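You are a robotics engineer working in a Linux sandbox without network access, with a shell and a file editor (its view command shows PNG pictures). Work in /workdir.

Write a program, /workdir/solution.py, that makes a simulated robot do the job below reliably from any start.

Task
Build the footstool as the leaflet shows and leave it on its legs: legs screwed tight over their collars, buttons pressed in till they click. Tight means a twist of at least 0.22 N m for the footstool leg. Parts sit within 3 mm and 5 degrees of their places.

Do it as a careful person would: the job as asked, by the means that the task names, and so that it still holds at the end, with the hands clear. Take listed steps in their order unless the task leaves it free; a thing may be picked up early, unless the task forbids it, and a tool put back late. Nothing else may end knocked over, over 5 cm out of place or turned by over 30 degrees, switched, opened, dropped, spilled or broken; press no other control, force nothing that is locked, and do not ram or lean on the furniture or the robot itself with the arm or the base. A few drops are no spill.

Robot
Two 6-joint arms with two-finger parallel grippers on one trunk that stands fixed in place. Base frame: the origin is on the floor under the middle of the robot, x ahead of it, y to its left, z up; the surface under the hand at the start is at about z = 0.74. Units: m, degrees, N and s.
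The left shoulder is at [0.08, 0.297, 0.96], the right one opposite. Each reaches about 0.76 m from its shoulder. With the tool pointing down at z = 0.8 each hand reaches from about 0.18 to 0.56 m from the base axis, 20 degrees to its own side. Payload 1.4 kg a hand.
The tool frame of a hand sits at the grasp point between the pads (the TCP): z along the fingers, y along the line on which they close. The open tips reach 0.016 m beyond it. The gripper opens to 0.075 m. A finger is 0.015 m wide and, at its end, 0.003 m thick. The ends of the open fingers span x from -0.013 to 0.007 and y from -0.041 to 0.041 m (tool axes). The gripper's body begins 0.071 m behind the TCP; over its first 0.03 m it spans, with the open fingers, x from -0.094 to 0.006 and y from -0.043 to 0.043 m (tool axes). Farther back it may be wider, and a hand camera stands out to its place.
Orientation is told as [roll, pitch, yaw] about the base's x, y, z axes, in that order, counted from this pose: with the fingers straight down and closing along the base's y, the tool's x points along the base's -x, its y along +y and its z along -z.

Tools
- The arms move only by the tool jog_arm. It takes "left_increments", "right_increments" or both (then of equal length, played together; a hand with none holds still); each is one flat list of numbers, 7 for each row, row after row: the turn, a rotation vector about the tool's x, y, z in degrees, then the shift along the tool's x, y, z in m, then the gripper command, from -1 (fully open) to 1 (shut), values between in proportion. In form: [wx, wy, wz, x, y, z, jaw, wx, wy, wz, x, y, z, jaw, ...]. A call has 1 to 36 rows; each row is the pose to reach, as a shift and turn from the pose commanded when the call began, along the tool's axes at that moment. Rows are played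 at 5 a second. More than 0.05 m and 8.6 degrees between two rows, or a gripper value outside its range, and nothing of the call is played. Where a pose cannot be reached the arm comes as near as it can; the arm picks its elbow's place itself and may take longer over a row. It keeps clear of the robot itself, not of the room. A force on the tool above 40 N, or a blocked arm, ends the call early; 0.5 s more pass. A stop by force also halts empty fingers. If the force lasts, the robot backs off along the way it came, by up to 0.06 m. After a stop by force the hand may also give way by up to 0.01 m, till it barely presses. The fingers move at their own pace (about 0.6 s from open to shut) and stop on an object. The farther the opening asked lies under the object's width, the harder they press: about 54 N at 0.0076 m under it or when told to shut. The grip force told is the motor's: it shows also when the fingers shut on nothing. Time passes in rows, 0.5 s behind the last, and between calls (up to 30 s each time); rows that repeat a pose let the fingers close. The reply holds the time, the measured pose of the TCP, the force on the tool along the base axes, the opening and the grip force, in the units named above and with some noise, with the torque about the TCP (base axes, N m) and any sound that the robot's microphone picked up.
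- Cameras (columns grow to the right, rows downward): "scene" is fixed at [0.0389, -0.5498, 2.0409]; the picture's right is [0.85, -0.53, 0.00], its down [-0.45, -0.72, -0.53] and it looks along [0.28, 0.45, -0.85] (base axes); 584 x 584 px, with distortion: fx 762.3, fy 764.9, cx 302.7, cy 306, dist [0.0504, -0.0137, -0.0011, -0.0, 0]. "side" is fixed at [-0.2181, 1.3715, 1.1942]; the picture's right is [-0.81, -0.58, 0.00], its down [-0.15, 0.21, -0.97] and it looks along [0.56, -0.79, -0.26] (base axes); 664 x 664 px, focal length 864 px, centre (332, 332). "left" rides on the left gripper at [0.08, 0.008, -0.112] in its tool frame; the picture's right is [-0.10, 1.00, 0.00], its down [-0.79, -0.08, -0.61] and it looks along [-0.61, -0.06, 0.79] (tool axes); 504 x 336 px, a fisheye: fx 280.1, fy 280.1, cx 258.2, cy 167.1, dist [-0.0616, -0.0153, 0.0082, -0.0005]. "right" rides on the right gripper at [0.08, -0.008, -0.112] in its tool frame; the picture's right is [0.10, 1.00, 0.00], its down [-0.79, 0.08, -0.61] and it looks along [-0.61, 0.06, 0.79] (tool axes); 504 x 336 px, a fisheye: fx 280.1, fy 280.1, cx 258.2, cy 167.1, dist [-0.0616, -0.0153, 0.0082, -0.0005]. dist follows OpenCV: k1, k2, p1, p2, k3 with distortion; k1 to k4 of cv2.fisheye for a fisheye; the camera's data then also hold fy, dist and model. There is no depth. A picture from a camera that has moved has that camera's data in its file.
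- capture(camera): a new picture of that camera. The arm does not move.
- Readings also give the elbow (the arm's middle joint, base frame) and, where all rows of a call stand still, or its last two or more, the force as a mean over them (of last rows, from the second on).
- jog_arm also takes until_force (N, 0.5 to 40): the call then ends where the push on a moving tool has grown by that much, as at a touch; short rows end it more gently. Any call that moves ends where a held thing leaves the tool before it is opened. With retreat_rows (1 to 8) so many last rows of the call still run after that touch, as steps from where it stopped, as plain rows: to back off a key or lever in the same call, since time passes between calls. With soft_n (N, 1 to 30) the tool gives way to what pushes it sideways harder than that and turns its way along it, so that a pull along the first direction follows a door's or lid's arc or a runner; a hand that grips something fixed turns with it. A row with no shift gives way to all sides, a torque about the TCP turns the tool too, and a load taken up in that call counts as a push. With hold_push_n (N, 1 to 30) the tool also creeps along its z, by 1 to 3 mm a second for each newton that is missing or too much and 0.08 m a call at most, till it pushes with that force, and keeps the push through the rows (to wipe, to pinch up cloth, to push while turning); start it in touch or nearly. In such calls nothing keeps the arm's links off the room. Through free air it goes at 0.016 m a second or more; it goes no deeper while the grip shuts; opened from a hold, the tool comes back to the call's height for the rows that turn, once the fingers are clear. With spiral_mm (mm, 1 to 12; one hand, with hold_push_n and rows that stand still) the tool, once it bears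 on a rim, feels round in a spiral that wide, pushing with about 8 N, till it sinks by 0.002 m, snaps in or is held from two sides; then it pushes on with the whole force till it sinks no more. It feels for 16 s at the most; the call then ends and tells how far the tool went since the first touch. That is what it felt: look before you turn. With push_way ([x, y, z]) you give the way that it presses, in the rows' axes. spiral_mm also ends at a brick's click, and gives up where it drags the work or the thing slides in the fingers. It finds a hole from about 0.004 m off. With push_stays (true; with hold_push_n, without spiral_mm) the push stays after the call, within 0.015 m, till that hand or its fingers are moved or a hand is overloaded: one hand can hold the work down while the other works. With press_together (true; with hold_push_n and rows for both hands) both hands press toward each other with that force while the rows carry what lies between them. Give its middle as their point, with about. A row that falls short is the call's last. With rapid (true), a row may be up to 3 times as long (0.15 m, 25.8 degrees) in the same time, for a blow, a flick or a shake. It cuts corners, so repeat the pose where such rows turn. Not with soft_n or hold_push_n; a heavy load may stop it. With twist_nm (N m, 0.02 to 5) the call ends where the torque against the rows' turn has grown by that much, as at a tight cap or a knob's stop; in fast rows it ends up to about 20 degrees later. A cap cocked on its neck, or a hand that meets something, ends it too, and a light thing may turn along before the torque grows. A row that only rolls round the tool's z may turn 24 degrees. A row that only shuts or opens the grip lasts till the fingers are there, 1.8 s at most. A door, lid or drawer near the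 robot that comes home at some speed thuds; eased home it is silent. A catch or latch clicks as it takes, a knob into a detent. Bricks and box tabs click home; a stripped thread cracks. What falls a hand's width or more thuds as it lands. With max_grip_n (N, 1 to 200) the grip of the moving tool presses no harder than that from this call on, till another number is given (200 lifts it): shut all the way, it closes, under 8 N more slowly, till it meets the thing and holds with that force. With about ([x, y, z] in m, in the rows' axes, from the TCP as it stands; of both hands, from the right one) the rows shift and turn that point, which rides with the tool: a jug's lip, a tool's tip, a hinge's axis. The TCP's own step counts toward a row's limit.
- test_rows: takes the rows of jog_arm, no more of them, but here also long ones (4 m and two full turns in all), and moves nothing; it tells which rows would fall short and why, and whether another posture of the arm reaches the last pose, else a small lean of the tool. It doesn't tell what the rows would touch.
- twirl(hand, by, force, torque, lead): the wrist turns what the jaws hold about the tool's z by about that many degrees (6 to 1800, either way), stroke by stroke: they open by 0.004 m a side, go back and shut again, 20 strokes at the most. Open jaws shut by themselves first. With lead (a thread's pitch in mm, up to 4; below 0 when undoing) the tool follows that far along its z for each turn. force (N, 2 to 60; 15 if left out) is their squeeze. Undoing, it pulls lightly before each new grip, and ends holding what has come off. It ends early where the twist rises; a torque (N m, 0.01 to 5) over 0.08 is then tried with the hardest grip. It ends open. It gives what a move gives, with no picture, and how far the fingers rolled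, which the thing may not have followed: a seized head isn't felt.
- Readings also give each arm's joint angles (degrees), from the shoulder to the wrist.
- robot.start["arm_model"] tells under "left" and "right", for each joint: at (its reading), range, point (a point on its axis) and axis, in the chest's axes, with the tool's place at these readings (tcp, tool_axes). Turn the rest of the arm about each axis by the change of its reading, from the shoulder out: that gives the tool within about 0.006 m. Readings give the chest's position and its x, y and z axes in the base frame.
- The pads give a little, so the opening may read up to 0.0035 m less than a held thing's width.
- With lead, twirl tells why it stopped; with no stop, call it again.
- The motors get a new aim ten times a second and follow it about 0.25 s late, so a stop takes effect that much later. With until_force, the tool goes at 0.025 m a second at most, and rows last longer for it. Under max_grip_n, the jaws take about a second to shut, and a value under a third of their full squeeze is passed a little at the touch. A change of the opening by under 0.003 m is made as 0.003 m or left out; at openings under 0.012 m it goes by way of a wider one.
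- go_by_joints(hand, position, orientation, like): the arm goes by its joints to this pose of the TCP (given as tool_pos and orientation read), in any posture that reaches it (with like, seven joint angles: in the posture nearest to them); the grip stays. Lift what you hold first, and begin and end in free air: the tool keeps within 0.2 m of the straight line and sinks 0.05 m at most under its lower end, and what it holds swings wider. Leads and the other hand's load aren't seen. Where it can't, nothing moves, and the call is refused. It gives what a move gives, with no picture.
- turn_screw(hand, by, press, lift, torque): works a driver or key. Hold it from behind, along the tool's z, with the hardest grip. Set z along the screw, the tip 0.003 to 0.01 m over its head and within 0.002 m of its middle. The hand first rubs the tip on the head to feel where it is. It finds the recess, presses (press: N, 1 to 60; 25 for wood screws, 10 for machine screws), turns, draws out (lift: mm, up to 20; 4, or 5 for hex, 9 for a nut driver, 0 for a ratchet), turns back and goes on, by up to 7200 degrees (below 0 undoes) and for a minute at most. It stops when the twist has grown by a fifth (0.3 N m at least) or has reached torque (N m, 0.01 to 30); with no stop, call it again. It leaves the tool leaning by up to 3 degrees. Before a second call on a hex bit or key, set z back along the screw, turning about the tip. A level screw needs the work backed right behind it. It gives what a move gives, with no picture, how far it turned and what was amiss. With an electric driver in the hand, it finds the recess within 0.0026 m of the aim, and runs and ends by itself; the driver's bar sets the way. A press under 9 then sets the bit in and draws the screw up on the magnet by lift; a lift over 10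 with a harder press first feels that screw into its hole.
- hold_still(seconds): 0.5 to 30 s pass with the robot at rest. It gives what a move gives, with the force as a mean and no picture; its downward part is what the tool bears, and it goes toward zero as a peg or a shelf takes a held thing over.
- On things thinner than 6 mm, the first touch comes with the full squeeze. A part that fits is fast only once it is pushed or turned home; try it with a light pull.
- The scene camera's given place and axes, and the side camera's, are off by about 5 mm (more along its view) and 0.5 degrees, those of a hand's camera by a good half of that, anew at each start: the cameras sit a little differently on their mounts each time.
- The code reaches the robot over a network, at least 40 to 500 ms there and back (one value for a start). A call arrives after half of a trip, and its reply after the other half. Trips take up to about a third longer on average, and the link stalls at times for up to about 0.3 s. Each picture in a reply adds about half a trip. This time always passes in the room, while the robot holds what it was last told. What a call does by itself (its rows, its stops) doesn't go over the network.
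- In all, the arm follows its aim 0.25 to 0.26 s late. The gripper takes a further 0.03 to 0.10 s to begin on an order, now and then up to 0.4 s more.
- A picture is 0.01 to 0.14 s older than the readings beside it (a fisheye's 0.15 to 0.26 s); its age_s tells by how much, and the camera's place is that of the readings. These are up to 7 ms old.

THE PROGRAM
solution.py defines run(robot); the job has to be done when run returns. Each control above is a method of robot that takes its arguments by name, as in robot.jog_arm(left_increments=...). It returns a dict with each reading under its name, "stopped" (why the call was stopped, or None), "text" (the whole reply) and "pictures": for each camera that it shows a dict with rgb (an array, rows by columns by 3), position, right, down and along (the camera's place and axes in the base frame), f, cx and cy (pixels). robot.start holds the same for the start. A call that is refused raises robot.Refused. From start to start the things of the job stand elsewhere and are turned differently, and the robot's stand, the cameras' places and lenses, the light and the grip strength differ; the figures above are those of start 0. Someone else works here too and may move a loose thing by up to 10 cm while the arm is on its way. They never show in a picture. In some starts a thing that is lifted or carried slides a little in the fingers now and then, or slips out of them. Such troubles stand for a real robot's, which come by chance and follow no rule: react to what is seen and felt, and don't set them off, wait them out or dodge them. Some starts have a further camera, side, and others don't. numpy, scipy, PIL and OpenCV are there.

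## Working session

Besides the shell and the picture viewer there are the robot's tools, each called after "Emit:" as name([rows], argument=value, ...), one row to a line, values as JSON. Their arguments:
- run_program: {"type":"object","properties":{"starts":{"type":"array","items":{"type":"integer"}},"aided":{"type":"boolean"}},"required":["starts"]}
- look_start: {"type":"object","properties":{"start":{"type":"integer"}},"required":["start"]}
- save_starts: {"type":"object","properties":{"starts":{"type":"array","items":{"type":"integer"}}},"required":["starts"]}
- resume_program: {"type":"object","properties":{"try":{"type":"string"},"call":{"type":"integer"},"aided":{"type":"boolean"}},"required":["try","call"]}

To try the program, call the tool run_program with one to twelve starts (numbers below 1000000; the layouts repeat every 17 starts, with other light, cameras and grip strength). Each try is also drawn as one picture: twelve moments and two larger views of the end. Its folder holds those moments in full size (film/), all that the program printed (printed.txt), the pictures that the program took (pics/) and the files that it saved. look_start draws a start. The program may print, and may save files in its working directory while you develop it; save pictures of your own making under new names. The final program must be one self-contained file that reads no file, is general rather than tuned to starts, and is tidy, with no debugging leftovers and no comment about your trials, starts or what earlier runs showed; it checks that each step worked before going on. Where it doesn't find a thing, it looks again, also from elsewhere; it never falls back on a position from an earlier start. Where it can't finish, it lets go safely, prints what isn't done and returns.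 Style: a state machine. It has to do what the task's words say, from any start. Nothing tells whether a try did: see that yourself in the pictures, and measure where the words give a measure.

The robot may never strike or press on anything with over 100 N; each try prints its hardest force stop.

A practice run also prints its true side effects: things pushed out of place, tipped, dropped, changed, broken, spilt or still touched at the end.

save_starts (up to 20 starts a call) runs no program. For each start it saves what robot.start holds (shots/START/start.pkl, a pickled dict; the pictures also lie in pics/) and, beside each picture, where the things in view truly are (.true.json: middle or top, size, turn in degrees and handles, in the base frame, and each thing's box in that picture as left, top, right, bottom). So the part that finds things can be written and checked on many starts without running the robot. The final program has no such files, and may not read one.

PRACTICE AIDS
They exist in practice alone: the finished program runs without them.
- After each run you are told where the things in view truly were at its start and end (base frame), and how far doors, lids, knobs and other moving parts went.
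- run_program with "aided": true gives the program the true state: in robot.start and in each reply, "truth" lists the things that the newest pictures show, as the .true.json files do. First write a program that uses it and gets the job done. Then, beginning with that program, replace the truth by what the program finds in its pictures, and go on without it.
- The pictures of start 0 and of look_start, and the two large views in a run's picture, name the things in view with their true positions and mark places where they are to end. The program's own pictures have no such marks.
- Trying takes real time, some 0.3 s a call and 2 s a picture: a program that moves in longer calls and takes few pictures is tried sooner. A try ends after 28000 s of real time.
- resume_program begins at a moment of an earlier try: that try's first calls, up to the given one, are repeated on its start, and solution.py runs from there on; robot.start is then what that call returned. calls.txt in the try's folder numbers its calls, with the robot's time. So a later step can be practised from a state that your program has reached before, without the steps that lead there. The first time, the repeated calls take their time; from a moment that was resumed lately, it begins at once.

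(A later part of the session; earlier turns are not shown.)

```bash
cd /workdir/dev; cat src/90_job.py
```

```text
# ---------------------------------------------------------------- the job

STATES = ("survey", "clear_bench", "collars", "draw_near", "legs", "turn_over", "slats", "pad", "buttons")
LEAFLET = {"collars": "putting the collars on", "legs": "screwing the legs on", "turn_over": "standing the stool up",
           "slats": "laying the slats in", "pad": "fitting the pad", "buttons": "pressing the buttons in"}


class Job(Handler):
    """The state machine. Each state does one step, checks it, and names the state that comes next."""

    PATIENCE, STEPS = 8, 150

    def run(self, state="survey"):
        for _ in range(self.STEPS):
            if state == "done" or self.setbacks > self.PATIENCE:
                break
            checkpoint(self, state)  # DEV
            try:
                if self.setbacks:
                    self.recover()
                if state != "survey":
                    self.take_stock()
                state, self.setbacks = getattr(self, "state_" + state)(), 0
            except self.troubles as trouble:
                print(f"{state}: {trouble}")
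                isinstance(trouble, Trouble) or print(traceback.format_exc())  # DEV
                self.setbacks += 1
        self.stand_back()
        self.report(state)

    def stand_back(self):
        """Put down whatever is still held and take the hands clear."""
        for self.setbacks in (1, self.PATIENCE):
            with suppress(*self.troubles):
                self.recover()
        for arm in self.arms * 2:
            with suppress(*self.troubles):
                self.park(arm)

    def report(self, state):
        silent = sum(not button.fast for button in self.world.fitted(BUTTON))
        if state != "done":
            print("Not done:", ", ".join(LEAFLET[name] for name in STATES[STATES.index(state):] if name in LEAFLET))
        elif silent:
            print(f"Not done: {silent} of the buttons did not click.")
        else:
            print("The footstool is built.")

    @property
    def frame(self):
        return self.loose(next(shape for shape in (FRAME, STOOL, FOOTSTOOL) if self.world.kit[shape]))[0]

    def loose(self, shape):
        """The parts of a shape that are still to be fitted; they are searched for if none is known."""
        if all(part.bearer for part in self.world.of(shape)):
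            self.search(shape)
        parts = [part for part in self.world.of(shape) if part.bearer is None]
        if not parts:
            raise Trouble(f"no further {shape.name} is to be seen")
        return parts

    def next_seat(self, shape, bearer):
        """The farthest seat for this shape that is still empty."""
        return max(self.world.open_seats(shape), default=None,
                   key=lambda seat: min(norm((bearer.pose @ seat)[:3, 3] - root) for root in ROOT.values()))

    def recover(self):
        """Empty the hands and draw them off."""
        for arm in self.arms:
            for way in (self.put_back, self.put_back, self.let_go_here):
                try:
                    if self.still_holds(arm):
                        arm.held.mishaps += 1
                        way(arm)
                except self.troubles as trouble:
                    print(f"recover: {trouble}")
            if Space(self.world, arm).room(arm.posture[None], arm.opening)[0] < 0.015:
                arm.follow([arm.posture], burden=np.zeros(3), free=False, rest=0)
                arm.grip(max(arm.jaw, arm.opening + 0.01))
                self.rise(arm, 0.05)

    def still_holds(self, arm):
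        if arm.held:
            arm.grip(0)
        if arm.held and arm.opening < 0.012:
            part, arm.held, arm.burden = arm.held, None, np.zeros(3)
            self.lose(part)
        return bool(arm.held)

    def put_back(self, arm):
        """Put the held part down on a free spot, or else about where it was taken from."""
        part, home = arm.held, self.homes[arm.held.shape]
        with suppress(Trouble):
            self.rise(arm, 0.02)
        if part.shape.radius < 0.1:
            lies = {BUTTON: [*TOPPLED.poses, *UPTURNED.poses], LEG: FALLEN.poses[::4], SLAT: FLAT.poses[::4]}.get(part.shape, [])
            stops = list(islice(self.free_spots(part, [arm]), 20 * (part.shape is not BUTTON)))
            for spot in islice(self.free_spots(part, [arm], size=part.shape.radius), 12):
                stops += [shifted(T, [*spot[:2, 3], TABLE]) for T in lies]
        else:
            stops = [moved(home, self.dice.normal(0, by, 6) * [1, 1, 0, 0, 0, 8]) for by in np.linspace(0, 0.04, 40)]
            skins = np.array([carry(T, part.shape.skin) for T in stops])
            stops = np.array(stops)[room_around(skins, np.zeros(1), Space(self.world, arm).bodies) > 4 * MM]
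        self.put_down(arm, next((T for T in stops if self.can_put(arm, T)), home))

    def can_put(self, arm, T):
        try:
            self.best_turn(arm, T, "put")
        except Trouble:
            return False
        return True

    def let_go_here(self, arm):
        """Lower the held part till it rests on whatever is below it, and open the fingers little by little."""
        part, height = arm.held, np.inf
        with suppress(Trouble):
            while arm.pose[2, 3] < height - 4 * MM:
                height = arm.pose[2, 3]
                self.lower(arm, 0.012)
            self.bear(arm, np.zeros(3))
        arm.held, arm.burden = None, np.zeros(3)
        self.lose(part)
        for opening in np.linspace(arm.opening, GRASPS[part.shape].opening, 4)[1:]:
            arm.grip(opening)
        arm.glide(arm.pose @ pose(0.05 * Z), 0.006, free=False, partly=True)

    def take_stock(self):
        """Find again whatever has not been where it was expected."""
        for part in [part for part in self.world.parts if part.misses > 1 and (part.bearer is None or part.shape is BUTTON)]:
            self.lose(part)
        if self.last_known:
            self.search(*KIT)

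    def state_survey(self):
        self.survey()
        self.loose(FRAME)
        return "clear_bench"

    def state_clear_bench(self):
        """Make room round the frame: the slats wait on the pad, the buttons farther off."""
        world, frame, pad = self.world, self.frame, self.loose(PAD)[0]
        bench = [obstacle(cone(-1, 1, 0.24, 0.24, frame.place))]
        for button in world.of(BUTTON):
            on_collar = any(norm((button.place - collar.place)[:2]) < 0.036 for collar in world.of(COLLAR))
            if (on_collar or norm(button.place - frame.place) < 0.24) and self.put_aside(button, bench):
                return "clear_bench"
        for slat in world.of(SLAT):
            near = norm(slat.place - frame.place) < 0.24
            if slat.place[2] < pad.place[2] and (self.lay_on(pad, slat) or self.drag(slat) or near and self.put_aside(slat, bench)):
                return "clear_bench"
        return "collars"

    def lay_on(self, pad, slat):
        """Lay a slat on the pad, well away from the frame. Tells whether that could be done."""
        start, moves = self.holds(slat, slat.pose), []
        lengthwise = pose(grid([-0.05, 0, 0.05], [-0.075, 0, 0.075], [0.028]), rz(np.pi / 2))
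        for stop in pad.pose @ np.vstack([lengthwise, pose(grid(np.linspace(-0.1, 0.1, 6), [0], [0.028]))]):
            if room_around(carry(stop, SLAT.skin)[None], np.zeros(1), self.world.bodies(pad, slat))[0] > 0.03:
                move = self.link(slat, start, self.holds(slat, stop, "put", start))
                crowding = 5 * ramp(norm(stop[:3, 3] - self.frame.place), 0.38, 0.2)
                moves.append(move._replace(cost=move.cost + crowding, stop=stop))
        move = cheapest(moves)
        if np.isfinite(move.cost):
            self.shift(move)
        return np.isfinite(move.cost)

    def state_collars(self):
        frame = self.frame
        seat = self.next_seat(COLLAR, frame)
        if seat is None:
            return "draw_near"
        arm = self.fetch(self.loose(COLLAR), frame.pose @ seat)
        self.insert(arm, frame, seat, 0.0195)
        return "collars"

    def state_draw_near(self):
        move = Siting(self, self.frame).for_screwing()
        if move:
            self.shift(move)
        return "clear_bench" if move else "legs"

    def state_legs(self):
        frame = self.frame
        for leg in self.world.fitted(LEG):
            if not leg.fast:
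                Screwing(self, leg).run()
                return "legs"
        seat = self.next_seat(LEG, frame)
        if seat is None:
            self.world.unite(frame, STOOL)
            return "turn_over"
        legs = self.loose(LEG)
        fallen = [leg for leg in legs if lean(leg.pose) > 20 * DEG and self.setbacks < 3]
        arm = self.fetch(fallen or legs, frame.pose @ seat)
        self.insert(arm, frame, seat, 0.012, 4.5 * MM)
        return "legs"

    def state_turn_over(self):
        siting, upright = Siting(self, self.frame), lean(self.frame.pose) < 3 * DEG
        move = siting.on_its_legs(self.loose(PAD)[0])
        if upright and not move:
            print("rest", siting.rest_of_job(self.frame.pose), np.diff(siting.detail, prepend=0))  # DEV
            return "slats"
        if not move or self.setbacks == 3 and not upright:
            move = siting.on_its_side() or move
        if not move:
            raise Trouble("there is no room to turn the stool over")
        self.shift(move)
        return "turn_over"

    def state_slats(self):
        stool = self.frame
        seat = self.next_seat(SLAT, stool)
        if seat is None:
            return "pad"
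        arm = self.fetch(self.loose(SLAT), stool.pose @ seat)
        self.insert(arm, stool, seat, 0.012)
        return "slats"

    def state_pad(self):
        stool, pad = self.frame, self.loose(PAD)[0]
        goal = stool.pose @ SEATS[PAD][0]
        if is_seated(pad, stool):
            self.world.put(pad, stool, pose([*pad.place[:2], goal[2, 3]], rz(heading(pad.pose))), SEATED)
            self.world.unite(pad, FOOTSTOOL)
            return "buttons"
        move = Siting(self, pad).for_fitting(goal)
        if not move and self.plan(pad, goal).cost == np.inf:
            move = Siting(self, stool).on_its_legs(pad, anyhow=True)
        if move:
            self.shift(move)
        else:
            Padding(self, self.fetch([pad], goal), stool).run()
        return "pad"

    def state_buttons(self):
        stool = self.frame
        for button in self.world.fitted(BUTTON):
            if not button.fast and button.presses < 3:
                self.thumb(button)
                return "buttons"
        seat = self.next_seat(BUTTON, stool)
        if seat is None:
            return "done"
        arm = self.fetch(self.loose(BUTTON), stool.pose @ seat)
        button = arm.held
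        self.insert(arm, stool, seat, 0.011)
        button.fast = arm.clicked()
        return "buttons"

    def thumb(self, button):
        """Press a button that stands in its hole home with the shut fingertips."""
        R = np.vstack([ALL_ROUND @ ry(pitch * DEG) for pitch in PITCHES])
        hands = pose(button.place + 0.011 * Z - R @ NIP, R)
        costs = {arm: stiff(arm, shifted(hands, 0.03 * Z)) + stiff(arm, hands) + lean(hands) for arm in self.arms}
        arm = min(self.arms, key=lambda arm: costs[arm].min())
        hand = inv(button.pose) @ hands[costs[arm].argmin()]
        self.travel(arm, shifted(button.pose @ hand, 0.03 * Z), 0.0)
        self.world.doubt(button.bearer, SETTLED)
        self.make_sure(arm, button)
        arm.glide(shifted(button.pose @ hand, 5 * MM * Z))
        arm.nudge(NIP, button.place, MM)
        arm.heard = []
        self.lower(arm, 7 * MM)
        self.press(arm, NIP - 0.007 * Z, (10, 16, 22, 27))
        button.fast, button.presses = arm.clicked(), button.presses + 1
        self.rise(arm, 0.03)


def run(robot):
    Job(robot).run()
```

```bash
cd /workdir/dev; sed -n 1,330p src/60_handle.py
```

```text
# ---------------------------------------------------------------- taking hold and letting go

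TIP = 19 * DEG


def tipping(shape, T, back, angle=TIP):
    """The motion that raises a resting part on the side that lies this way, while its far edge stays down."""
    R = Rotation.from_rotvec(angle * cross(back, Z).reshape(-1, 3)).as_matrix().reshape(back.shape + (3,))
    corners = carry(T, shape.corners)
    heel = corners[(R[..., 2, :] @ corners.T).argmin(-1)]
    return pose(heel * [1, 1, 0] + corners[:, 2].min() * Z - (R @ heel[..., None])[..., 0], R)


class Grasp(NamedTuple):
    """Poses of a hand in a part's frame: before it shuts, once it is shut, and where it comes from and goes back to.
    Where the part reaches up to the wrist, the last joint has to stay turned to one side (+1 or -1)."""
    open: np.ndarray
    shut: np.ndarray
    entry: np.ndarray
    side: int = 0

    def at(self, T):
        return Grasp(T @ self.open, T @ self.shut, T @ self.entry, self.side + 0 * (T @ self.open)[..., 0, 0])

    def pick(self, index):
        return Grasp(*(hands[index] for hands in self))

    @property
    def back(self):
        return unit((self.entry - self.open)[..., :3, 3])


class Grasps:
    """The ways to hold a kind of part: a row for each way, a column for each like turn of the part."""

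    def __init__(self, shape, turns, opening, squeeze, mass, lift, centre=np.zeros(3)):
        self.shape, self.turns, self.opening, self.squeeze = shape, pose(R=turns), opening, squeeze
        self.weight, self.lift, self.centre = -9.81 * mass * Z, lift, centre
        self.all = Grasp(*np.zeros((3, 0, len(turns), 4, 4)), np.zeros((0, len(turns))))
        self.widths = self.costs = self.fitting_costs = np.zeros(0)
        self.bulky = shape in (STOOL, PAD)

    def add(self, grasp, width, cost, fitting_cost=0.0):
        self.all = Grasp(*(np.vstack([old, [new]]) for old, new in zip(self.all, grasp.at(self.turns))))
        self.widths, self.costs = np.r_[self.widths, width], np.r_[self.costs, cost]
        self.fitting_costs = np.r_[self.fitting_costs, fitting_cost]

    def nip(self, width, level, pitches, by_tips=True, at=np.eye(4), skew=0.0, cost=0.0, fitting_cost=0.0, side=0):
        """Nip at a level, or with the fingers' lowest corner on it, tilted about the closing line."""
        for pitch in np.array(pitches) * DEG:
            rise = by_tips * 0.007 * (np.cos(pitch) + abs(np.sin(pitch)))
            T = pose((level + rise) * Z - ry(pitch) @ NIP, ry(pitch))
            entry = at @ shifted(T, self.lift * Z)
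            self.add(Grasp(at @ pose(R=rz(skew)) @ T, at @ T, entry, side), width, cost + pitch ** 2 + max(pitch, 0),
                     fitting_cost + 4 * ramp(abs(pitch), 28 * DEG, 55 * DEG))
        return self

    def placed(self, grasp, T):
        """A grasp's poses with the part at this pose. Small parts, however they lie, are taken from above."""
        hands = grasp.at(T)
        if self.shape is STOOL:
            steeper = tipping(STOOL, T, hands.back) @ hands.entry
            return hands._replace(entry=pose(hands.entry[..., :3, 3], steeper[..., :3, :3]))
        return hands if self.bulky else hands._replace(entry=shifted(hands.open, self.lift * Z))

    def stages(self, grasp, T, aim):
        """The hand's poses, empty and laden, where the part is to be "taken" from a pose, or "put" or "fitted" there."""
        hands = self.placed(grasp, T)
        empty = hands.open if aim == "taken" or aim == "put" and self.shape is PAD else hands.shut
        laden, entries = hands.shut, [hands.entry]
        if self.bulky and aim != "fitted":
            laden = tipping(self.shape, T, hands.back) @ laden
            if self.shape is PAD:
                entries = [shifted(hands.entry, up * Z) for up in (4 * MM, 0.04, 0.08)]
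            elif aim == "put":
                empty = tipping(self.shape, T, hands.back, TIP / 2) @ empty
        return [shifted(empty, 4 * MM * Z), *entries], [shifted(laden, up * Z) for up in (4 * MM, 0.035)]

    def strain(self, arm, grasp, empty, laden):
        """A cost for stages near the joints' limits; infinite out of reach."""
        centres = (inv(grasp.shut) @ np.r_[self.centre, 1])[..., :3]
        others = [stiff(arm, T) for T in empty[1:]] + [stiff(arm, T, self.weight, centres) for T in laden[1 - self.bulky:]]
        wrist = np.any(grasp.side) and grasp.side * (grasp.side * 52 * DEG - arm.reach(laden[0])[..., 5]) > 0
        return stiff(arm, empty[0]) + np.max(others, 0) + np.where(wrist, np.inf, 0)

    def cramped(self, space, grasp, T, aim):
        """A cost for grasps that come near the joints' limits or other things; infinite if they are barred."""
        empty, laden = self.stages(grasp, T, aim)
        costs = self.strain(space.arm, grasp, empty, laden) + 20 * empty[0][..., 2, 1] ** 2 * (not self.bulky)
        if self.shape is PAD and aim == "fitted":  # It may sag in the fingers, which the wrist has to make up for.
            sagged = [laden[0] @ pose(R=turn(axis, angle)) for axis in (0, 2) for angle in both(4 * DEG)]
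            costs += np.minimum(np.max([stiff(space.arm, hand) for hand in sagged], 0), 5)
        if aim == "taken" and self.shape.radius < 0.1:
            eyes = (empty[1] @ space.arm.errors.drawn_mount)[..., :3, 3]
            costs += 5 * hidden(T[:3, 3], eyes.reshape(-1, 3), space.bodies, 0.0).reshape(costs.shape)
        for stage in empty + laden * self.bulky:
            some = np.isfinite(costs)
            room = space.room(space.arm.reach(stage[some]), self.opening, load=False)
            costs[some] += np.where(room > 1.5 * MM, 4 * ramp(room, 5 * MM, 0), np.inf)
        some = np.isfinite(costs)
        for stage in empty[:2] * bool(some.any()):  # The robot keeps its arms well off its own body.
            balls = arm_balls(space.arm, space.arm.reach(stage[some]), self.opening)
            costs[some] += 3 * ramp(room_around(*balls, [(PLATFORM, np.eye(4))]), 0.028, 0.008)
        return costs


def rail_grasps(shape):
    """The frame is held across a long rail, from below. Between its legs the hand has little play;
    then the rail may also be held from its outer edge or its top."""
    grasps = Grasps(shape, END_FOR_END, 0.06, 200, *((0.68, 0.04) if shape is FRAME else (1.1, 0.05, -0.022 * Z)))
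    for R in END_FOR_END:
        below = pose(0.08 * Y, rx(np.pi) @ R)
        if shape is FRAME:
            grasps.nip(0.04, -0.0105, PITCHES[:-3], at=below)
        else:
            for side in (1, -1):
                for pitch, aside in ((10, -0.018), (15, -0.03)):
                    grasps.nip(0.04, -0.0105, [pitch], at=below @ pose(aside * X), cost=-40 * aside, side=side)
            grasps.nip(0.025, -0.034, PITCHES[:-2], at=pose(0.1 * Y, rx(-np.pi / 2) @ R))
            grasps.nip(0.04, -0.016, PITCHES[:-2], at=pose(0.08 * Y, R))
    return grasps


def slat_grasps():
    """A slat is held across its width. Fingers that come askew turn it straight as they shut."""
    grasps = Grasps(SLAT, END_FOR_END, 0.07, 200, 0.04, 0.04)
    for along, skew, _ in grid([-0.06, -0.03, 0, 0.03, 0.06], [-32, 0, 32], [0]):
        grasps.nip(0.04, -0.004, PITCHES, at=pose(along * Y, rz(np.pi / 2)), skew=skew * DEG,
                   cost=(along / 0.04) ** 2 + (skew / 20) ** 2)
    return grasps


def edge_grasps(depth):
    """The pad is held by an edge, with one finger slid this deep into the gap that its dowels leave."""
    def hand(pitch, slant, roll, aside, opening, level):
        R = ry(pitch * DEG) @ rx(slant * DEG) @ rz(roll * DEG)
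        tips = grid(both(0.007), [(opening / 2 + 0.003) * np.sign(roll)], [-0.016]) @ R.T
        return pose([depth, aside, level] - np.r_[tips[:, :2].mean(0), tips[:, 2].min()], R)

    grasps, hull = Grasps(PAD, END_FOR_END, OPEN, 200, 0.5, depth + 0.028), PAD.hull()
    for side, asides, cost in ((pose(-0.1495 * X), [-0.06, 0, 0.06], 1.0),
                               (pose(-0.11 * Y, rz(np.pi / 2)), [-0.1, -0.06, 0, 0.06, 0.1], 0.0)):
        for slant, roll, aside in grid(np.arange(-50, 51, 10), both(90), asides):
            for pitch, steep in ((-71, 0), (-65, 3)):
                T = hand(pitch, slant, roll, aside, OPEN, -0.0315)
                grasp = Grasp(T, hand(-90, slant, roll, aside, 0.045, -0.0255), shifted(T, -grasps.lift * X))
                room = np.min(hull.distance(carry(side @ T, HAND_BALLS[:, :3])) - HAND_BALLS[:, 3])
                awkward = steep + (slant / 40) ** 2 + (aside / 0.065) ** 2 + 6 * ramp(room, 0.015, 0)
                if room > 2 * MM:
                    grasps.add(grasp.at(side), 0.0455, cost + awkward)
    return grasps


PITCHES = (40, 30, 20, 10, 0, -10, -20, -28, -35, -40, -44, -48, -52)
GRASPS = {grasps.shape: grasps for grasps in (
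    Grasps(COLLAR, ALL_ROUND, 0.056, 30, 0.05, 0.035).nip(0.042, -0.0027, PITCHES),
    Grasps(BUTTON, ALL_ROUND, 0.046, 25, 0.005, 0.035).nip(0.026, -0.005, PITCHES + (-56,))
    .nip(0.026, 0, (-110, -90, -70, 70, 90, 110), False, fitting_cost=np.inf)
    .nip(0.026, -0.0027, (40, 20, 0, -20, -40, -48), at=pose(R=rx(np.pi)), cost=1, fitting_cost=np.inf),
    Grasps(LEG, ALL_ROUND, 0.047, 30, 0.07, 0.05).nip(0.032, 0.003, PITCHES, False)
    .nip(0.0275, 0.045, (0, -20, -40, -52, -60, -68, -75, -82), False, cost=0.3, fitting_cost=np.inf)
    .nip(0.032, 0.003, (-125, -105, -87, -68, 55, 70, 87, 105, 125), False, cost=0.3, fitting_cost=np.inf),
    slat_grasps(), rail_grasps(FRAME), rail_grasps(STOOL), edge_grasps(0.021))}
IN_HAND = np.r_[1.5 * MM, 0.7 * MM, 1.5 * MM, 1.2 * DEG, 3 * DEG, 1.2 * DEG]
RELAY_COST = 1.5


class Move(NamedTuple):
    """A part is taken by a hand with a grasp; if it has to be passed on, it is put down at a stop."""
    cost: float
    part: Part = None
    arm: Arm = None
    grasp: Grasp = None
    width: float = None
    stop: np.ndarray = None


def least(costs):
    return min(grasps.min() for grasps in costs.values())


def cheapest(moves):
    return min(moves, key=lambda move: move.cost, default=Move(np.inf))


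def strokes(part):
    """Ways by which a fingertip may draw a lying part along, and the tip's own way for each. A leg rolls under it."""
    if part.shape is LEG:
        along = unit(part.pose[:3, 2] * [1, 1, 0])
        ways = grid(np.linspace(-0.135, 0.135, 7), [-0.016, 0, 0.016], [0])
        return [ways @ [along, rolling * cross(Z, along), Z] for rolling in (1, 2)]
    return [np.vstack([length * ALL_ROUND[::2] @ X for length in (0.025, 0.045, 0.07, 0.12)])] * 2


class Handler(Scout):
    """Picks parts up, passes them from hand to hand by way of the table, and puts them in place."""

    def holds(self, part, T, aim="taken", among=None, but=()):
        """For each arm, the cost of each grasp of the part, were it at this pose; infinite where among is."""
        grasps, costs = GRASPS[part.shape], {}
        for arm in self.arms:
            space = Space(self.world, arm, [part, *but] + self.world.of(SLAT) * (part.shape is PAD), alone=True)
            own = grasps.costs / 2 + (grasps.fitting_costs if aim == "fitted" else 0)
            rows = np.isfinite(own if among is None else own + among[arm].min(1))
            costs[arm] = np.full(grasps.all.open.shape[:2], np.inf)
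            if rows.any():
                costs[arm][rows] = own[rows, None] + grasps.cramped(space, grasps.all.pick(rows), T, aim)
        return costs

    def fits(self, part, T):
        return self.holds(part, shifted(T, 0.024 * Z * (part.shape is PAD)), "fitted")

    def link(self, part, start, end):
        """The best move between two poses, given the costs of the grasps at each."""
        moves, grasps = [], GRASPS[part.shape]
        for arm in self.arms:
            costs = start[arm] + end[arm].min(1)[:, None]
            costs = costs + max(part.mishaps, self.setbacks) * self.dice.uniform(0.5, 1.5, costs.shape)
            best = np.unravel_index(costs.argmin(), costs.shape)
            moves.append(Move(costs[best], part, arm, grasps.all.pick(best), grasps.widths[best[0]]))
        return cheapest(moves)

    def free_spots(self, part, arms, shunned=(), size=None):
        """Poses in which the part could stand on the table, the roomiest and handiest for these arms first."""
        world = self.world
        spots = CHART[::5, ::5].reshape(-1, 3) + 0.008 * Z
        spots = spots[world.table.distance(spots) < -0.035]
        size = size or norm(part.shape.corners[:, :2]).max()
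        costs = 0.5 * norm(spots - part.place) + ramp(world.table.distance(spots), -0.09, -0.035)
        for shape, T in [*world.bodies(part), *world.fixtures, *shunned]:
            height = carry(T, shape.corners)[:, 2].max() - TABLE
            room = prism(carry(T, shape.corners), 0, 2).distance(spots) - size
            costs += np.where(room > 0.016, 1.5 * ramp(room, 0.045 + 0.4 * min(height, 0.15), 0.01), np.inf)
        for arm in arms:
            out = norm((spots - ROOT[arm.side])[:, :2])
            costs += np.where(out < 0.67, 3 * ramp(out, 0.42, 0.67) ** 2 + 2 * ramp(out, 0.28, 0.18), np.inf)
        for _ in range(30):
            if not np.isfinite(costs.min()):
                return
            spot = spots[costs.argmin()]
            costs[norm(spots - spot) < 0.04] = np.inf
            yield pose([*spot[:2], TABLE - part.shape.corners[:, 2].min()], rz(heading(part.pose)))

    def relays(self, part, start, spots, end):
        """Moves that leave a part at one of these spots, fit to be taken on. A button would topple, so it is laid down."""
        for spot in spots if np.isfinite(least(start) + least(end)) else ():
            moves = []
            for stop in shifted(TOPPLED.poses, [*spot[:2, 3], TABLE]) if part.shape is BUTTON else [spot]:
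                move = self.link(part, start, self.holds(part, stop, "put", start))
                if np.isfinite(move.cost):
                    onward = self.link(part, self.holds(part, stop, among=end), end)
                    moves.append(move._replace(cost=move.cost + RELAY_COST + onward.cost, stop=stop))
            if np.isfinite(cheapest(moves).cost):
                yield cheapest(moves)

    def plan(self, part, goal):
        """The next move that takes the part toward a pose, directly if that can be done."""
        start, end = self.holds(part, part.pose), self.fits(part, goal)
        moves = [self.link(part, start, end)]
        if part.shape is PAD:
            return moves[0]
        giver, taker = (min(self.arms, key=lambda arm: costs[arm].min()) for costs in (start, end))
        if moves[0].cost > start[giver].min() + end[taker].min() + RELAY_COST + 1 + part.mishaps:
            moves += islice(self.relays(part, start, self.free_spots(part, {giver, taker}), end), 3)
        if cheapest(moves).cost > 18 and lean(part.pose) > 20 * DEG and np.isfinite(start[giver].min()):
            moves.append(self.tumble(part, giver, start))
        if cheapest(moves).cost == np.inf > least(end):
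            moves += islice(self.relays(part, start, self.free_spots(part, [giver]), start), 1)
        return cheapest(moves)

    def tumble(self, part, arm, start):
        """A move that stands a fallen part up, or lays it so that it can be stood up, or at least more nearly."""
        moves, grasps = [], GRASPS[part.shape]
        for spot in islice(self.free_spots(part, [arm], size=part.shape.radius), 0, 12, 3):
            standing = self.holds(part, spot, "put")
            moves.append(self.link(part, start, standing)._replace(stop=spot))
            for lie in (lie for lie in LIES if lie.shape is part.shape and 0 < lie.tilt < 100):
                for stop in shifted(grasps.turns[::4] @ lie.poses[0], [*spot[:2, 3], TABLE]):
                    move = self.link(part, start, self.holds(part, stop, "put", start))
                    if np.isfinite(move.cost):
                        onward = self.link(part, self.holds(part, stop, among=standing), standing).cost
                        moves.append(move._replace(cost=move.cost + min(onward + 2, 10 + 4 * lean(stop)), stop=stop))
        move = cheapest(moves)
        return move._replace(cost=move.cost + 4)

    def fetch(self, parts, goal):
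        """Get one of these parts into a hand that can take it to the goal. Gives that arm."""
        for _ in range(6):
            parts = sorted(parts, key=lambda part: norm(part.place - goal[:3, 3]) + 0.2 * part.mishaps)
            move = Move(np.inf)
            for part in parts:
                move = cheapest([move, self.plan(part, goal)])
                if move.cost < 7:
                    break
            if move.cost > 7 and self.make_room(move.part or parts[0]) or move.cost == np.inf and self.drag(parts[0]):
                continue
            if not np.isfinite(move.cost):
                break
            print("fetch", move.part, move.arm.side, "cost %.1f" % move.cost, "pitch %.0f" % (lean(move.grasp.open) / DEG), move.stop is not None and move.stop[:3, 3])  # DEV
            self.pick(move)
            if move.stop is None:
                return move.arm
            self.put_down(move.arm, move.stop)
            parts = [move.part]
        raise Trouble(f"no hand can bring the {parts[0]} to its place")

    def shift(self, move):
        print("shift", move.part, move.arm.side, "cost %.1f" % move.cost, "pitch %.0f" % (lean(move.grasp.open) / DEG), move.stop[:3, 3], "%.0f" % (heading(move.stop) / DEG))  # DEV
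        self.pick(move)
        self.put_down(move.arm, move.stop)

    def make_room(self, part):
        """Move a loose neighbour away if it badly hinders the best grasp of a part. Tells whether it did."""
        small = [other for other in self.world.parts
                 if other is not part and other.bearer is None and other.shape.radius < 0.1]
        free = self.holds(part, part.pose, but=small)
        if not least(free) + 2.5 < least(self.holds(part, part.pose)) + part.mishaps:
            return False
        move = self.link(part, free, free)
        middles, radii = arm_balls(move.arm, move.arm.reach(part.pose @ move.grasp.open)[None], OPEN)
        rooms = {other: room_around(middles, radii, [(other.shape, other.pose)])[0] for other in small}
        shunned = [obstacle(prism(middles[0, :-LINK_COUNT], 0, 1))]
        return any(rooms[other] < 0.015 and self.put_aside(other, shunned) for other in sorted(small, key=rooms.get))

    def put_aside(self, part, shunned):
        """Move a part to a free spot outside the shunned bodies. Tells whether that could be done."""
        start = self.holds(part, part.pose)
        arm = min(self.arms, key=lambda arm: start[arm].min())
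```

```bash
cd /workdir/dev; sed -n 330,624p src/60_handle.py
```

```text
        arm = min(self.arms, key=lambda arm: start[arm].min())
        move = next(self.relays(part, start, self.free_spots(part, [arm], shunned), start), None)
        if move:
            self.shift(move)
        return bool(move)

    def drag(self, part):
        """Bear on a part that no hand can grasp and draw it to where one can. Tells whether that was called for."""
        if part.place[2] > TABLE + 0.1 or least(self.holds(part, part.pose)) < np.inf:
            return False
        R = np.vstack([ALL_ROUND @ ry(pitch) @ rz(roll)
                       for pitch, roll, _ in grid([40, 25, 0, -25, -50, -62, -70], [-90, 0, 90], [0]) * DEG])
        top, options = np.r_[part.place[:2], carry(part.pose, part.shape.corners)[:, 2].max()], []
        for way, stroke in zip(*strokes(part)):
            path = carry(part.pose, part.shape.skin) + np.linspace(0.3, 1, 6)[:, None, None] * way + 3 * MM * Z
            if room_around(path, np.zeros(1), self.world.bodies(part)).min() < MM:
                continue
            onward = least(self.holds(part, shifted(part.pose, way))) + 15 * norm(way)
            hands = pose(top - 6 * MM * unit(stroke) + 0.016 * R[:, :, 2], R)
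            for arm in self.arms * bool(onward < np.inf and self.world.table.distance(part.place + way) < -0.03):
                space, costs = Space(self.world, arm, [part], alone=True), onward + lean(hands)
                for T in (hands, shifted(hands, stroke / 2), shifted(hands, stroke), shifted(hands, 0.015 * Z)):
                    costs = costs + np.where(space.room(arm.reach(T), 0.0) > 4 * MM, stiff(arm, T), np.inf)
                options.append((costs.min(), arm, shifted(hands[costs.argmin()], -part.place), way, stroke))
        cost, arm, hand, way, stroke = min(options, key=lambda option: option[0], default=[np.inf] * 5)
        if cost == np.inf:
            return False
        print("drag", part, arm.side, "cost %.1f pitch %.0f" % (cost, lean(hand) / DEG), way)  # DEV
        self.travel(arm, Space(self.world, arm).way_off(shifted(hand, part.place + 0.01 * Z), 0.03, OPEN / 2), OPEN / 2)
        self.make_sure(arm, part)
        arm.glide(shifted(hand, part.place + 8 * MM * Z), 0.006, jaw=0.0)
        arm.settle(shifted(hand, part.place + 8 * MM * Z), 1.5 * MM)
        arm.burden_at = NIP
        for T in (shifted(hand, part.place - MM * Z), shifted(hand, part.place - MM * Z + stroke)):
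            arm.glide(T, 0.004, burden=3 * Z, free=False, partly=True)
        arm.glide(shifted(arm.pose, 0.015 * Z), burden=np.zeros(3), partly=True)
        self.world.put(part, None, shifted(part.pose, way), 2 * RESTING)
        self.rise(arm, 0.03)
        arm.grip(OPEN / 2)
        self.make_sure(arm, part)
        return True

    def pick(self, move):
        """Look at the part from close by, go to it, shut the fingers on it and lift it."""
        world, arm, part, grasps = self.world, move.arm, move.part, GRASPS[move.part.shape]
        low = part.place[2] < TABLE + 0.1
        bearing = 5 * MM * low if part.shape is PAD else 1.5 * MM * min(part.mishaps, 3)
        part.mishaps += 1
        hands = grasps.placed(move.grasp, part.pose)
        self.travel(arm, shifted(hands.entry, 0.012 * (1 - hands.back[2]) * Z), grasps.opening)
        self.make_sure(arm, part)
        self.close_in(arm, part.pose @ move.grasp.open, max(grasps.lift - 0.022, 0.016) * hands.back, bearing)
        if part.shape is BUTTON:
            if self.look(arm, part):
                arm.nudge(NIP, carry(part.pose @ move.grasp.open, NIP), MM)
            elif part.misses:
                self.make_sure(arm, part)
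        arm.move, arm.heard, before = move, [], part.pose
        if low or part.shape is not PAD:
            self.homes[part.shape] = before
        if part.shape is PAD:
            self.scoop(move, hands.back)
        arm.grip(0, max_grip_n=grasps.squeeze)
        print("grip", arm.opening, arm.reply[arm.side + "_grip_force"])  # DEV
        if abs(arm.opening + 1.5 * MM - move.width) > 4.5 * MM:
            world.put(part, None, before, RESTING)
            raise Trouble(f"the fingers missed the {part}")
        if np.allclose(move.grasp.open, move.grasp.shut):
            T = shifted(part.pose, -(inv(arm.pose) @ part.pose @ move.grasp.shut)[1, 3] * arm.pose[:3, 1])
        else:
            T = arm.pose @ inv(move.grasp.shut)
        world.put(part, arm, T, IN_HAND * (2.5 if part.shape is PAD else 1))
        arm.held, arm.burden_at = part, carry(part.local, grasps.centre)
        if part.shape in (LEG, BUTTON):
            arm.grip(0, max_grip_n=200)
        arm.gripped = arm.opening
        self.bear(arm, 0.8 * grasps.weight)
        arm.glide(shifted(arm.pose, 0.035 * Z), 0.012 * arm.pace(), burden=grasps.weight, partly=True)
        print("lifted", gap(before, part.pose) / U6, arm.force, arm.gripped, arm.opening)  # DEV
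        self.see_hold(arm)
        print("seen", gap(before, part.pose) / U6)  # DEV
        part.mishaps -= 1

    def bear(self, arm, burden):
        """Take up a weight or give it up, little by little, without moving."""
        rows = int(norm(burden - arm.burden) / 1.5)
        if rows:
            arm.follow([arm.posture] * rows, burden=burden, free=False, rest=0)

    def scoop(self, move, back):
        """With one finger under the pad's edge, tip the pad until it lies flat on that finger."""
        move.arm.burden_at = NIP
        move.part.local = tipping(PAD, move.part.pose, back) @ move.part.pose
        T = shifted(move.part.pose @ move.grasp.shut, -0.014 * Z - 0.008 * back)
        move.arm.glide(T, 0.006, burden=0.45 * GRASPS[PAD].weight, free=False, partly=True)

    def close_in(self, arm, T, off, bearing):
        """Take the open fingers to a grasp, taking aim once more this far short of it. They may bear on the table."""
        arm.glide(shifted(T, off))
        if unit(off)[2] > 0.7:
            arm.nudge(NIP, carry(T, NIP), 1.5 * MM)
        else:
            arm.settle(shifted(T, off), 1.5 * MM)
        if bearing:
            self.lower(arm, bearing)
        arm.glide(shifted(arm.pose, arm.miss(T) @ unit(off) * unit(off) - bearing * Z), 0.008, free=False)
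        if norm(arm.miss(T) @ T[:3, :3] * [1, 0.5, 1]) > 2 * MM:
            arm.glide(shifted(T, -bearing * Z), free=False)
        print("grasp miss", arm.miss(T) / MM)  # DEV

    def see_hold(self, arm, *others):
        """See how the part sits in the fingers, where it may have slid. Tells whether that could be seen."""
        part, world, down = arm.held, self.world, -Z
        if part.shape.taper:  # The fingers close in as it slides along its axis.
            low, high, wide, narrow = part.shape.taper
            slid = (arm.gripped - arm.opening) / 2 * (high - low) / (wide - narrow)
            down = down + part.pose[:3, 2] * part.pose[2, 2]
            if slid > 4 * MM:
                part.local, arm.gripped = part.local @ pose(-slid * Z), arm.opening
                world.doubt(part, 4 * SLID)
        self.look(arm, part, *others)
        match = self.view.seen.get(part, 0.6 if part in self.view.missed else 1)
        if match < 0.8:
            swung = arm.pose @ pose(NIP, ry(np.array([0, -14, 14, -30, 30]) * DEG)) @ shifted(part.local, -NIP)
            sunk = np.arange(0, min(0.045, part.shape.radius) * norm(down) + MM, 0.008)
            guesses = np.vstack([shifted(swung, by * unit(down)) for by in sunk])
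            world.find_again(self.view, part, guesses, 3 * SLID, match + 0.1)
            print("slid", match, self.view.seen.get(part), gap(inv(arm.move.grasp.shut), part.local) / U6, arm.opening)  # DEV
        return part not in self.view.missed

    def check_hold(self, arm, *bearer):
        """Make sure that the part is still held well, and that its bearer-to-be is there."""
        part = arm.held
        for _ in range(2):
            if self.see_hold(arm, *bearer) and all(self.view.seen.keys() & {one, *self.world.family(one)} for one in bearer):
                if bearer and norm(carry(inv(part.local), NIP) - carry(arm.move.grasp.shut, NIP)) > 0.022:
                    raise Trouble(f"the {part} has slid far in the fingers")
                return
        for one in self.view.missed.intersection(bearer):
            one.misses += 1
        raise Trouble(f"the {part} or its place is not seen as expected")

    def present_grasp(self, arm):
        return arm.move.grasp.at(inv(arm.move.grasp.shut @ arm.held.local))

    def best_turn(self, arm, T, aim="fitted"):
        """Of the poses in which the held part looks as at this one, the one that the hand reaches best."""
        part, grasps = arm.held, GRASPS[arm.held.shape]
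        present, planned = self.present_grasp(arm), arm.move.grasp
        for grasp in [present] + [planned] * bool(norm(gap(present.shut, planned.shut)[3:]) < 8 * DEG):
            turned = grasp.at(grasps.turns)
            costs = grasps.cramped(Space(self.world, arm, alone=True), turned, T, aim)
            costs += 0.1 * np.nan_to_num(np.abs(arm.reach(T @ turned.shut) - arm.posture)[:, 5])
            if np.isfinite(costs.min()):
                return T @ grasps.turns[costs.argmin()]
        raise Trouble(f"as it sits in the hand, the {part} cannot be brought to {np.round(T[:3, 3], 3)}")

    def put_down(self, arm, T):
        """Stand the held part on the table. A hand that holds it from one side lets the far side touch first."""
        part, T = arm.held, self.best_turn(arm, T, "put")
        back = GRASPS[part.shape].placed(self.present_grasp(arm), T).back
        landing = tipping(part.shape, T, back) @ T
        self.travel(arm, shifted(landing, 0.03 * Z) @ inv(part.local))
        seen = self.see_hold(arm)
        if seen:
            above = shifted(landing, (0.008 + 0.04 * part.shape.radius) * Z)
            arm.glide(above @ inv(part.local), 0.012 * arm.pace(), partly=True)
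        height = np.inf
        while 1.5 * MM < part.place[2] - landing[2, 3] < height - 2.5 * MM:
            height = part.place[2] - landing[2, 3]
            self.lower(arm, min(height + MM, 0.012))
        print("put down", gap(landing, part.pose) / U6, arm.force)  # DEV
        if seen and part.place[2] - landing[2, 3] > 0.011 + 0.01 * part.mishaps:
            self.last_known.append(T[:3, 3] * [1, 1, 0] + TABLE * Z)
            raise Trouble(f"something lies in the way of the {part}")
        T = moved(T, gap(landing, part.pose) * [1, 1, 0, 0, 0, 1])
        if GRASPS[part.shape].bulky:
            self.let_down(arm, T, back)
        else:
            self.release(arm, None, T, TOPPLED.spread if lean(T) > 20 * DEG else RESTING)

    def let_down(self, arm, T, back):
        """Tip a bulky part into its resting pose as far as the hand can go along, and let it sink the rest."""
        part, grasps = arm.held, GRASPS[arm.held.shape]
        hands = grasps.placed(self.present_grasp(arm), T)
        self.bear(arm, 0.3 * grasps.weight)
        arc = arm.reach(np.array([tipping(part.shape, T, back, angle) for angle in np.linspace(TIP, 0, 14)]) @ hands.shut)
        count = int(np.cumprod(Space(self.world, arm).room(arc, grasps.opening, load=False) > 0).sum())
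        arm.follow([arm.posture, *arc[1:count]], burden=np.zeros(3), free=False)
        print("let down", count, gap(T, part.pose) / U6, arm.force)  # DEV
        arm.held = None
        self.world.put(part, None, T, RESTING * [2, 2, 2, 1, 1, 1])
        for opening in np.linspace(arm.opening, grasps.opening, 4)[1:]:
            arm.grip(opening)
        arm.glide(shifted(arm.pose, arm.miss(hands.open)), 0.005, free=False, partly=True)
        arm.glide(shifted(arm.pose, 0.025 * back), 0.008, free=False, partly=True)
        arm.glide(hands.entry, 0.008, free=False, partly=True)
        self.make_sure(arm, part)
        print("released", gap(T, part.pose) / U6, true_button(arm))  # DEV

    def hover(self, arm, bearer, seat, off):
        """Bring the held part's lowest point exactly this far off its seat, going by what the camera shows."""
        part = arm.held
        T = shifted(bearer.pose @ seat, off) @ inv(part.local)
        arm.glide(T, 0.006)
        arm.settle(T, point=carry(part.local, part.shape.foot))
        self.check_hold(arm, bearer)
        print("in hand", part.local[:3, 3] / MM, "lean %.1f" % (lean(part.pose) / DEG), gap(bearer.pose @ seat, part.pose)[:3] / MM, true_button(arm))  # DEV
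        arm.nudge(carry(part.local, part.shape.foot), carry(bearer.pose @ seat, part.shape.foot) + off)

    def lower(self, arm, by):
        arm.glide(shifted(arm.pose, -by * Z), 0.003, free=False, partly=True)

    def feel_in(self, arm, T, rim):
        """Bear lightly on the rim and rub across the hole till the part sinks. Tells whether it has."""
        part = arm.held
        goal = carry(T, part.shape.foot) + (rim - 6 * MM) * Z
        self.lower(arm, carry(part.pose, part.shape.foot)[2] - goal[2])
        beyond, last = 0.0, np.zeros(3)
        for strokes_left in range(7)[::-1]:
            way = goal - carry(part.pose, part.shape.foot)
            print("  feel", -way / MM, arm.force, true_button(arm))  # DEV
            beyond = min(beyond + 2.5 * MM, 0.011) if norm(way - last) < 1.5 * MM else 5 * MM
            if way[2] > -2.5 * MM or norm(way[:2]) > 0.012 or not strokes_left:
                return way[2] > -2.5 * MM and norm(way[:2]) < 5 * MM
            ahead, last = unit((way + self.dice.normal(0, 0.4 * MM, 3)) * [1, 1, 0]), way
            stroke = np.arange(0, norm(way[:2]) + beyond, 1.5 * MM)[:, None] * ahead + way * Z
            arm.follow(arm.reach(shifted(arm.pose, stroke)), free=False)

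    def rub(self, arm, start, along, width, has_sunk):
        """Zigzag the hand about a pose, quickly along one way and slowly across it, till the held part has sunk."""
        phases = np.linspace(0, 2 * np.pi, 71)[1:, None]
        path = 0.7 * width * np.sin(10 * phases) * along + width * np.sin(phases) * cross(Z, unit(along))
        for piece in np.split(path, 5):
            if not has_sunk():
                arm.follow(arm.reach(shifted(start, piece)), free=False)

    def press(self, arm, point, forces):
        """Bear down at a point of the hand, harder and harder till there is a click. Gives its height under that load."""
        T, arm.burden_at = arm.pose, point
        for force in forces:
            if not arm.clicked():
                arm.follow([arm.reach(T)] * 2, burden=force * Z, free=False)
                print("  press", force, arm.miss(T) / MM, arm.force, true_button(arm))  # DEV
        height = carry(arm.pose, point)[2]
        arm.follow([arm.posture] * 2, burden=np.zeros(3), free=False, rest=0)
        return height

    def sink(self, arm, T, rim, rest):
        """Lower a part that has passed its rim; a button is pushed on. Tells whether it went well down."""
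        part = arm.held
        self.lower(arm, part.place[2] - T[2, 3] - rest)
        print("lowered", gap(T, part.pose) / U6, arm.force, true_button(arm))  # DEV
        if part.shape is BUTTON:
            return self.press(arm, carry(part.local, -0.008 * Z), [10]) + 0.008 < T[2, 3] + 4.5 * MM or arm.clicked()
        return part.place[2] < T[2, 3] + rim - 4.5 * MM

    def insert(self, arm, bearer, seat, rim, rest=0.0):
        """Lower the held part past a rim this high over its seat, down to where it comes to rest, and let go."""
        part, world = arm.held, self.world
        seat = inv(bearer.pose) @ self.best_turn(arm, bearer.pose @ seat)
        outward = unit(((bearer.pose @ seat)[:3, 3] - ROOT[arm.side]) * [1, 1, 0])
        self.travel(arm, shifted(bearer.pose @ seat, (rim + 0.02) * Z) @ inv(part.local))
        world.doubt(bearer, SETTLED * (bearer.shape is FOOTSTOOL))
        self.check_hold(arm, bearer)
        for nearer, width in np.array([[0, 0], [1.2, 0], [0, 4], [1.2, 5], [-1, 6]]) * MM:
            self.hover(arm, bearer, seat, (rim + 3.5 * MM) * Z - nearer * outward)
            T = bearer.pose @ seat
            sunk = self.feel_in(arm, T, rim)
            if width and not sunk:
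                level = part.place[2] - 3 * MM
                start = pose([*T[:2, 3], level], T[:3, :3]) @ inv(part.local)
                self.rub(arm, start, 2 * outward, width, lambda: part.place[2] < level)
                print("rubbed")  # DEV
                sunk = self.feel_in(arm, T, rim)
            world.doubt(bearer, SETTLED if bearer.shape is FOOTSTOOL else 0.5 * NUDGED)
            if (sunk or part.shape is BUTTON and arm.clicked()) and self.sink(arm, T, rim, rest):
                return self.release(arm, bearer, shifted(T, rest * Z), SEATED)
            world.doubt(part, SLID)
            arm.glide(shifted(arm.pose, 0.01 * Z), partly=True)
        raise Trouble(f"the {part} does not go in")

    def release(self, arm, bearer, T, spread):
        """Open the fingers and draw them off; the part stays at this pose, give or take."""
        self.bear(arm, np.zeros(3))
        arm.follow([arm.posture], burden=np.zeros(3), free=False, rest=0)
        part, arm.held = arm.held, None
        self.world.put(part, bearer, T, spread)
        seat = part.local
        arm.grip(arm.opening + 0.014)
        self.rise(arm, GRASPS[part.shape].lift)
        if not self.is_there(arm, part) or bearer and norm((part.local - seat)[:2, 3]) > 3 * MM:
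            self.lose(part)
            raise Trouble(f"the {part} did not stay where it was put")
        print("released", gap(T, part.pose) / U6, true_button(arm))  # DEV
```

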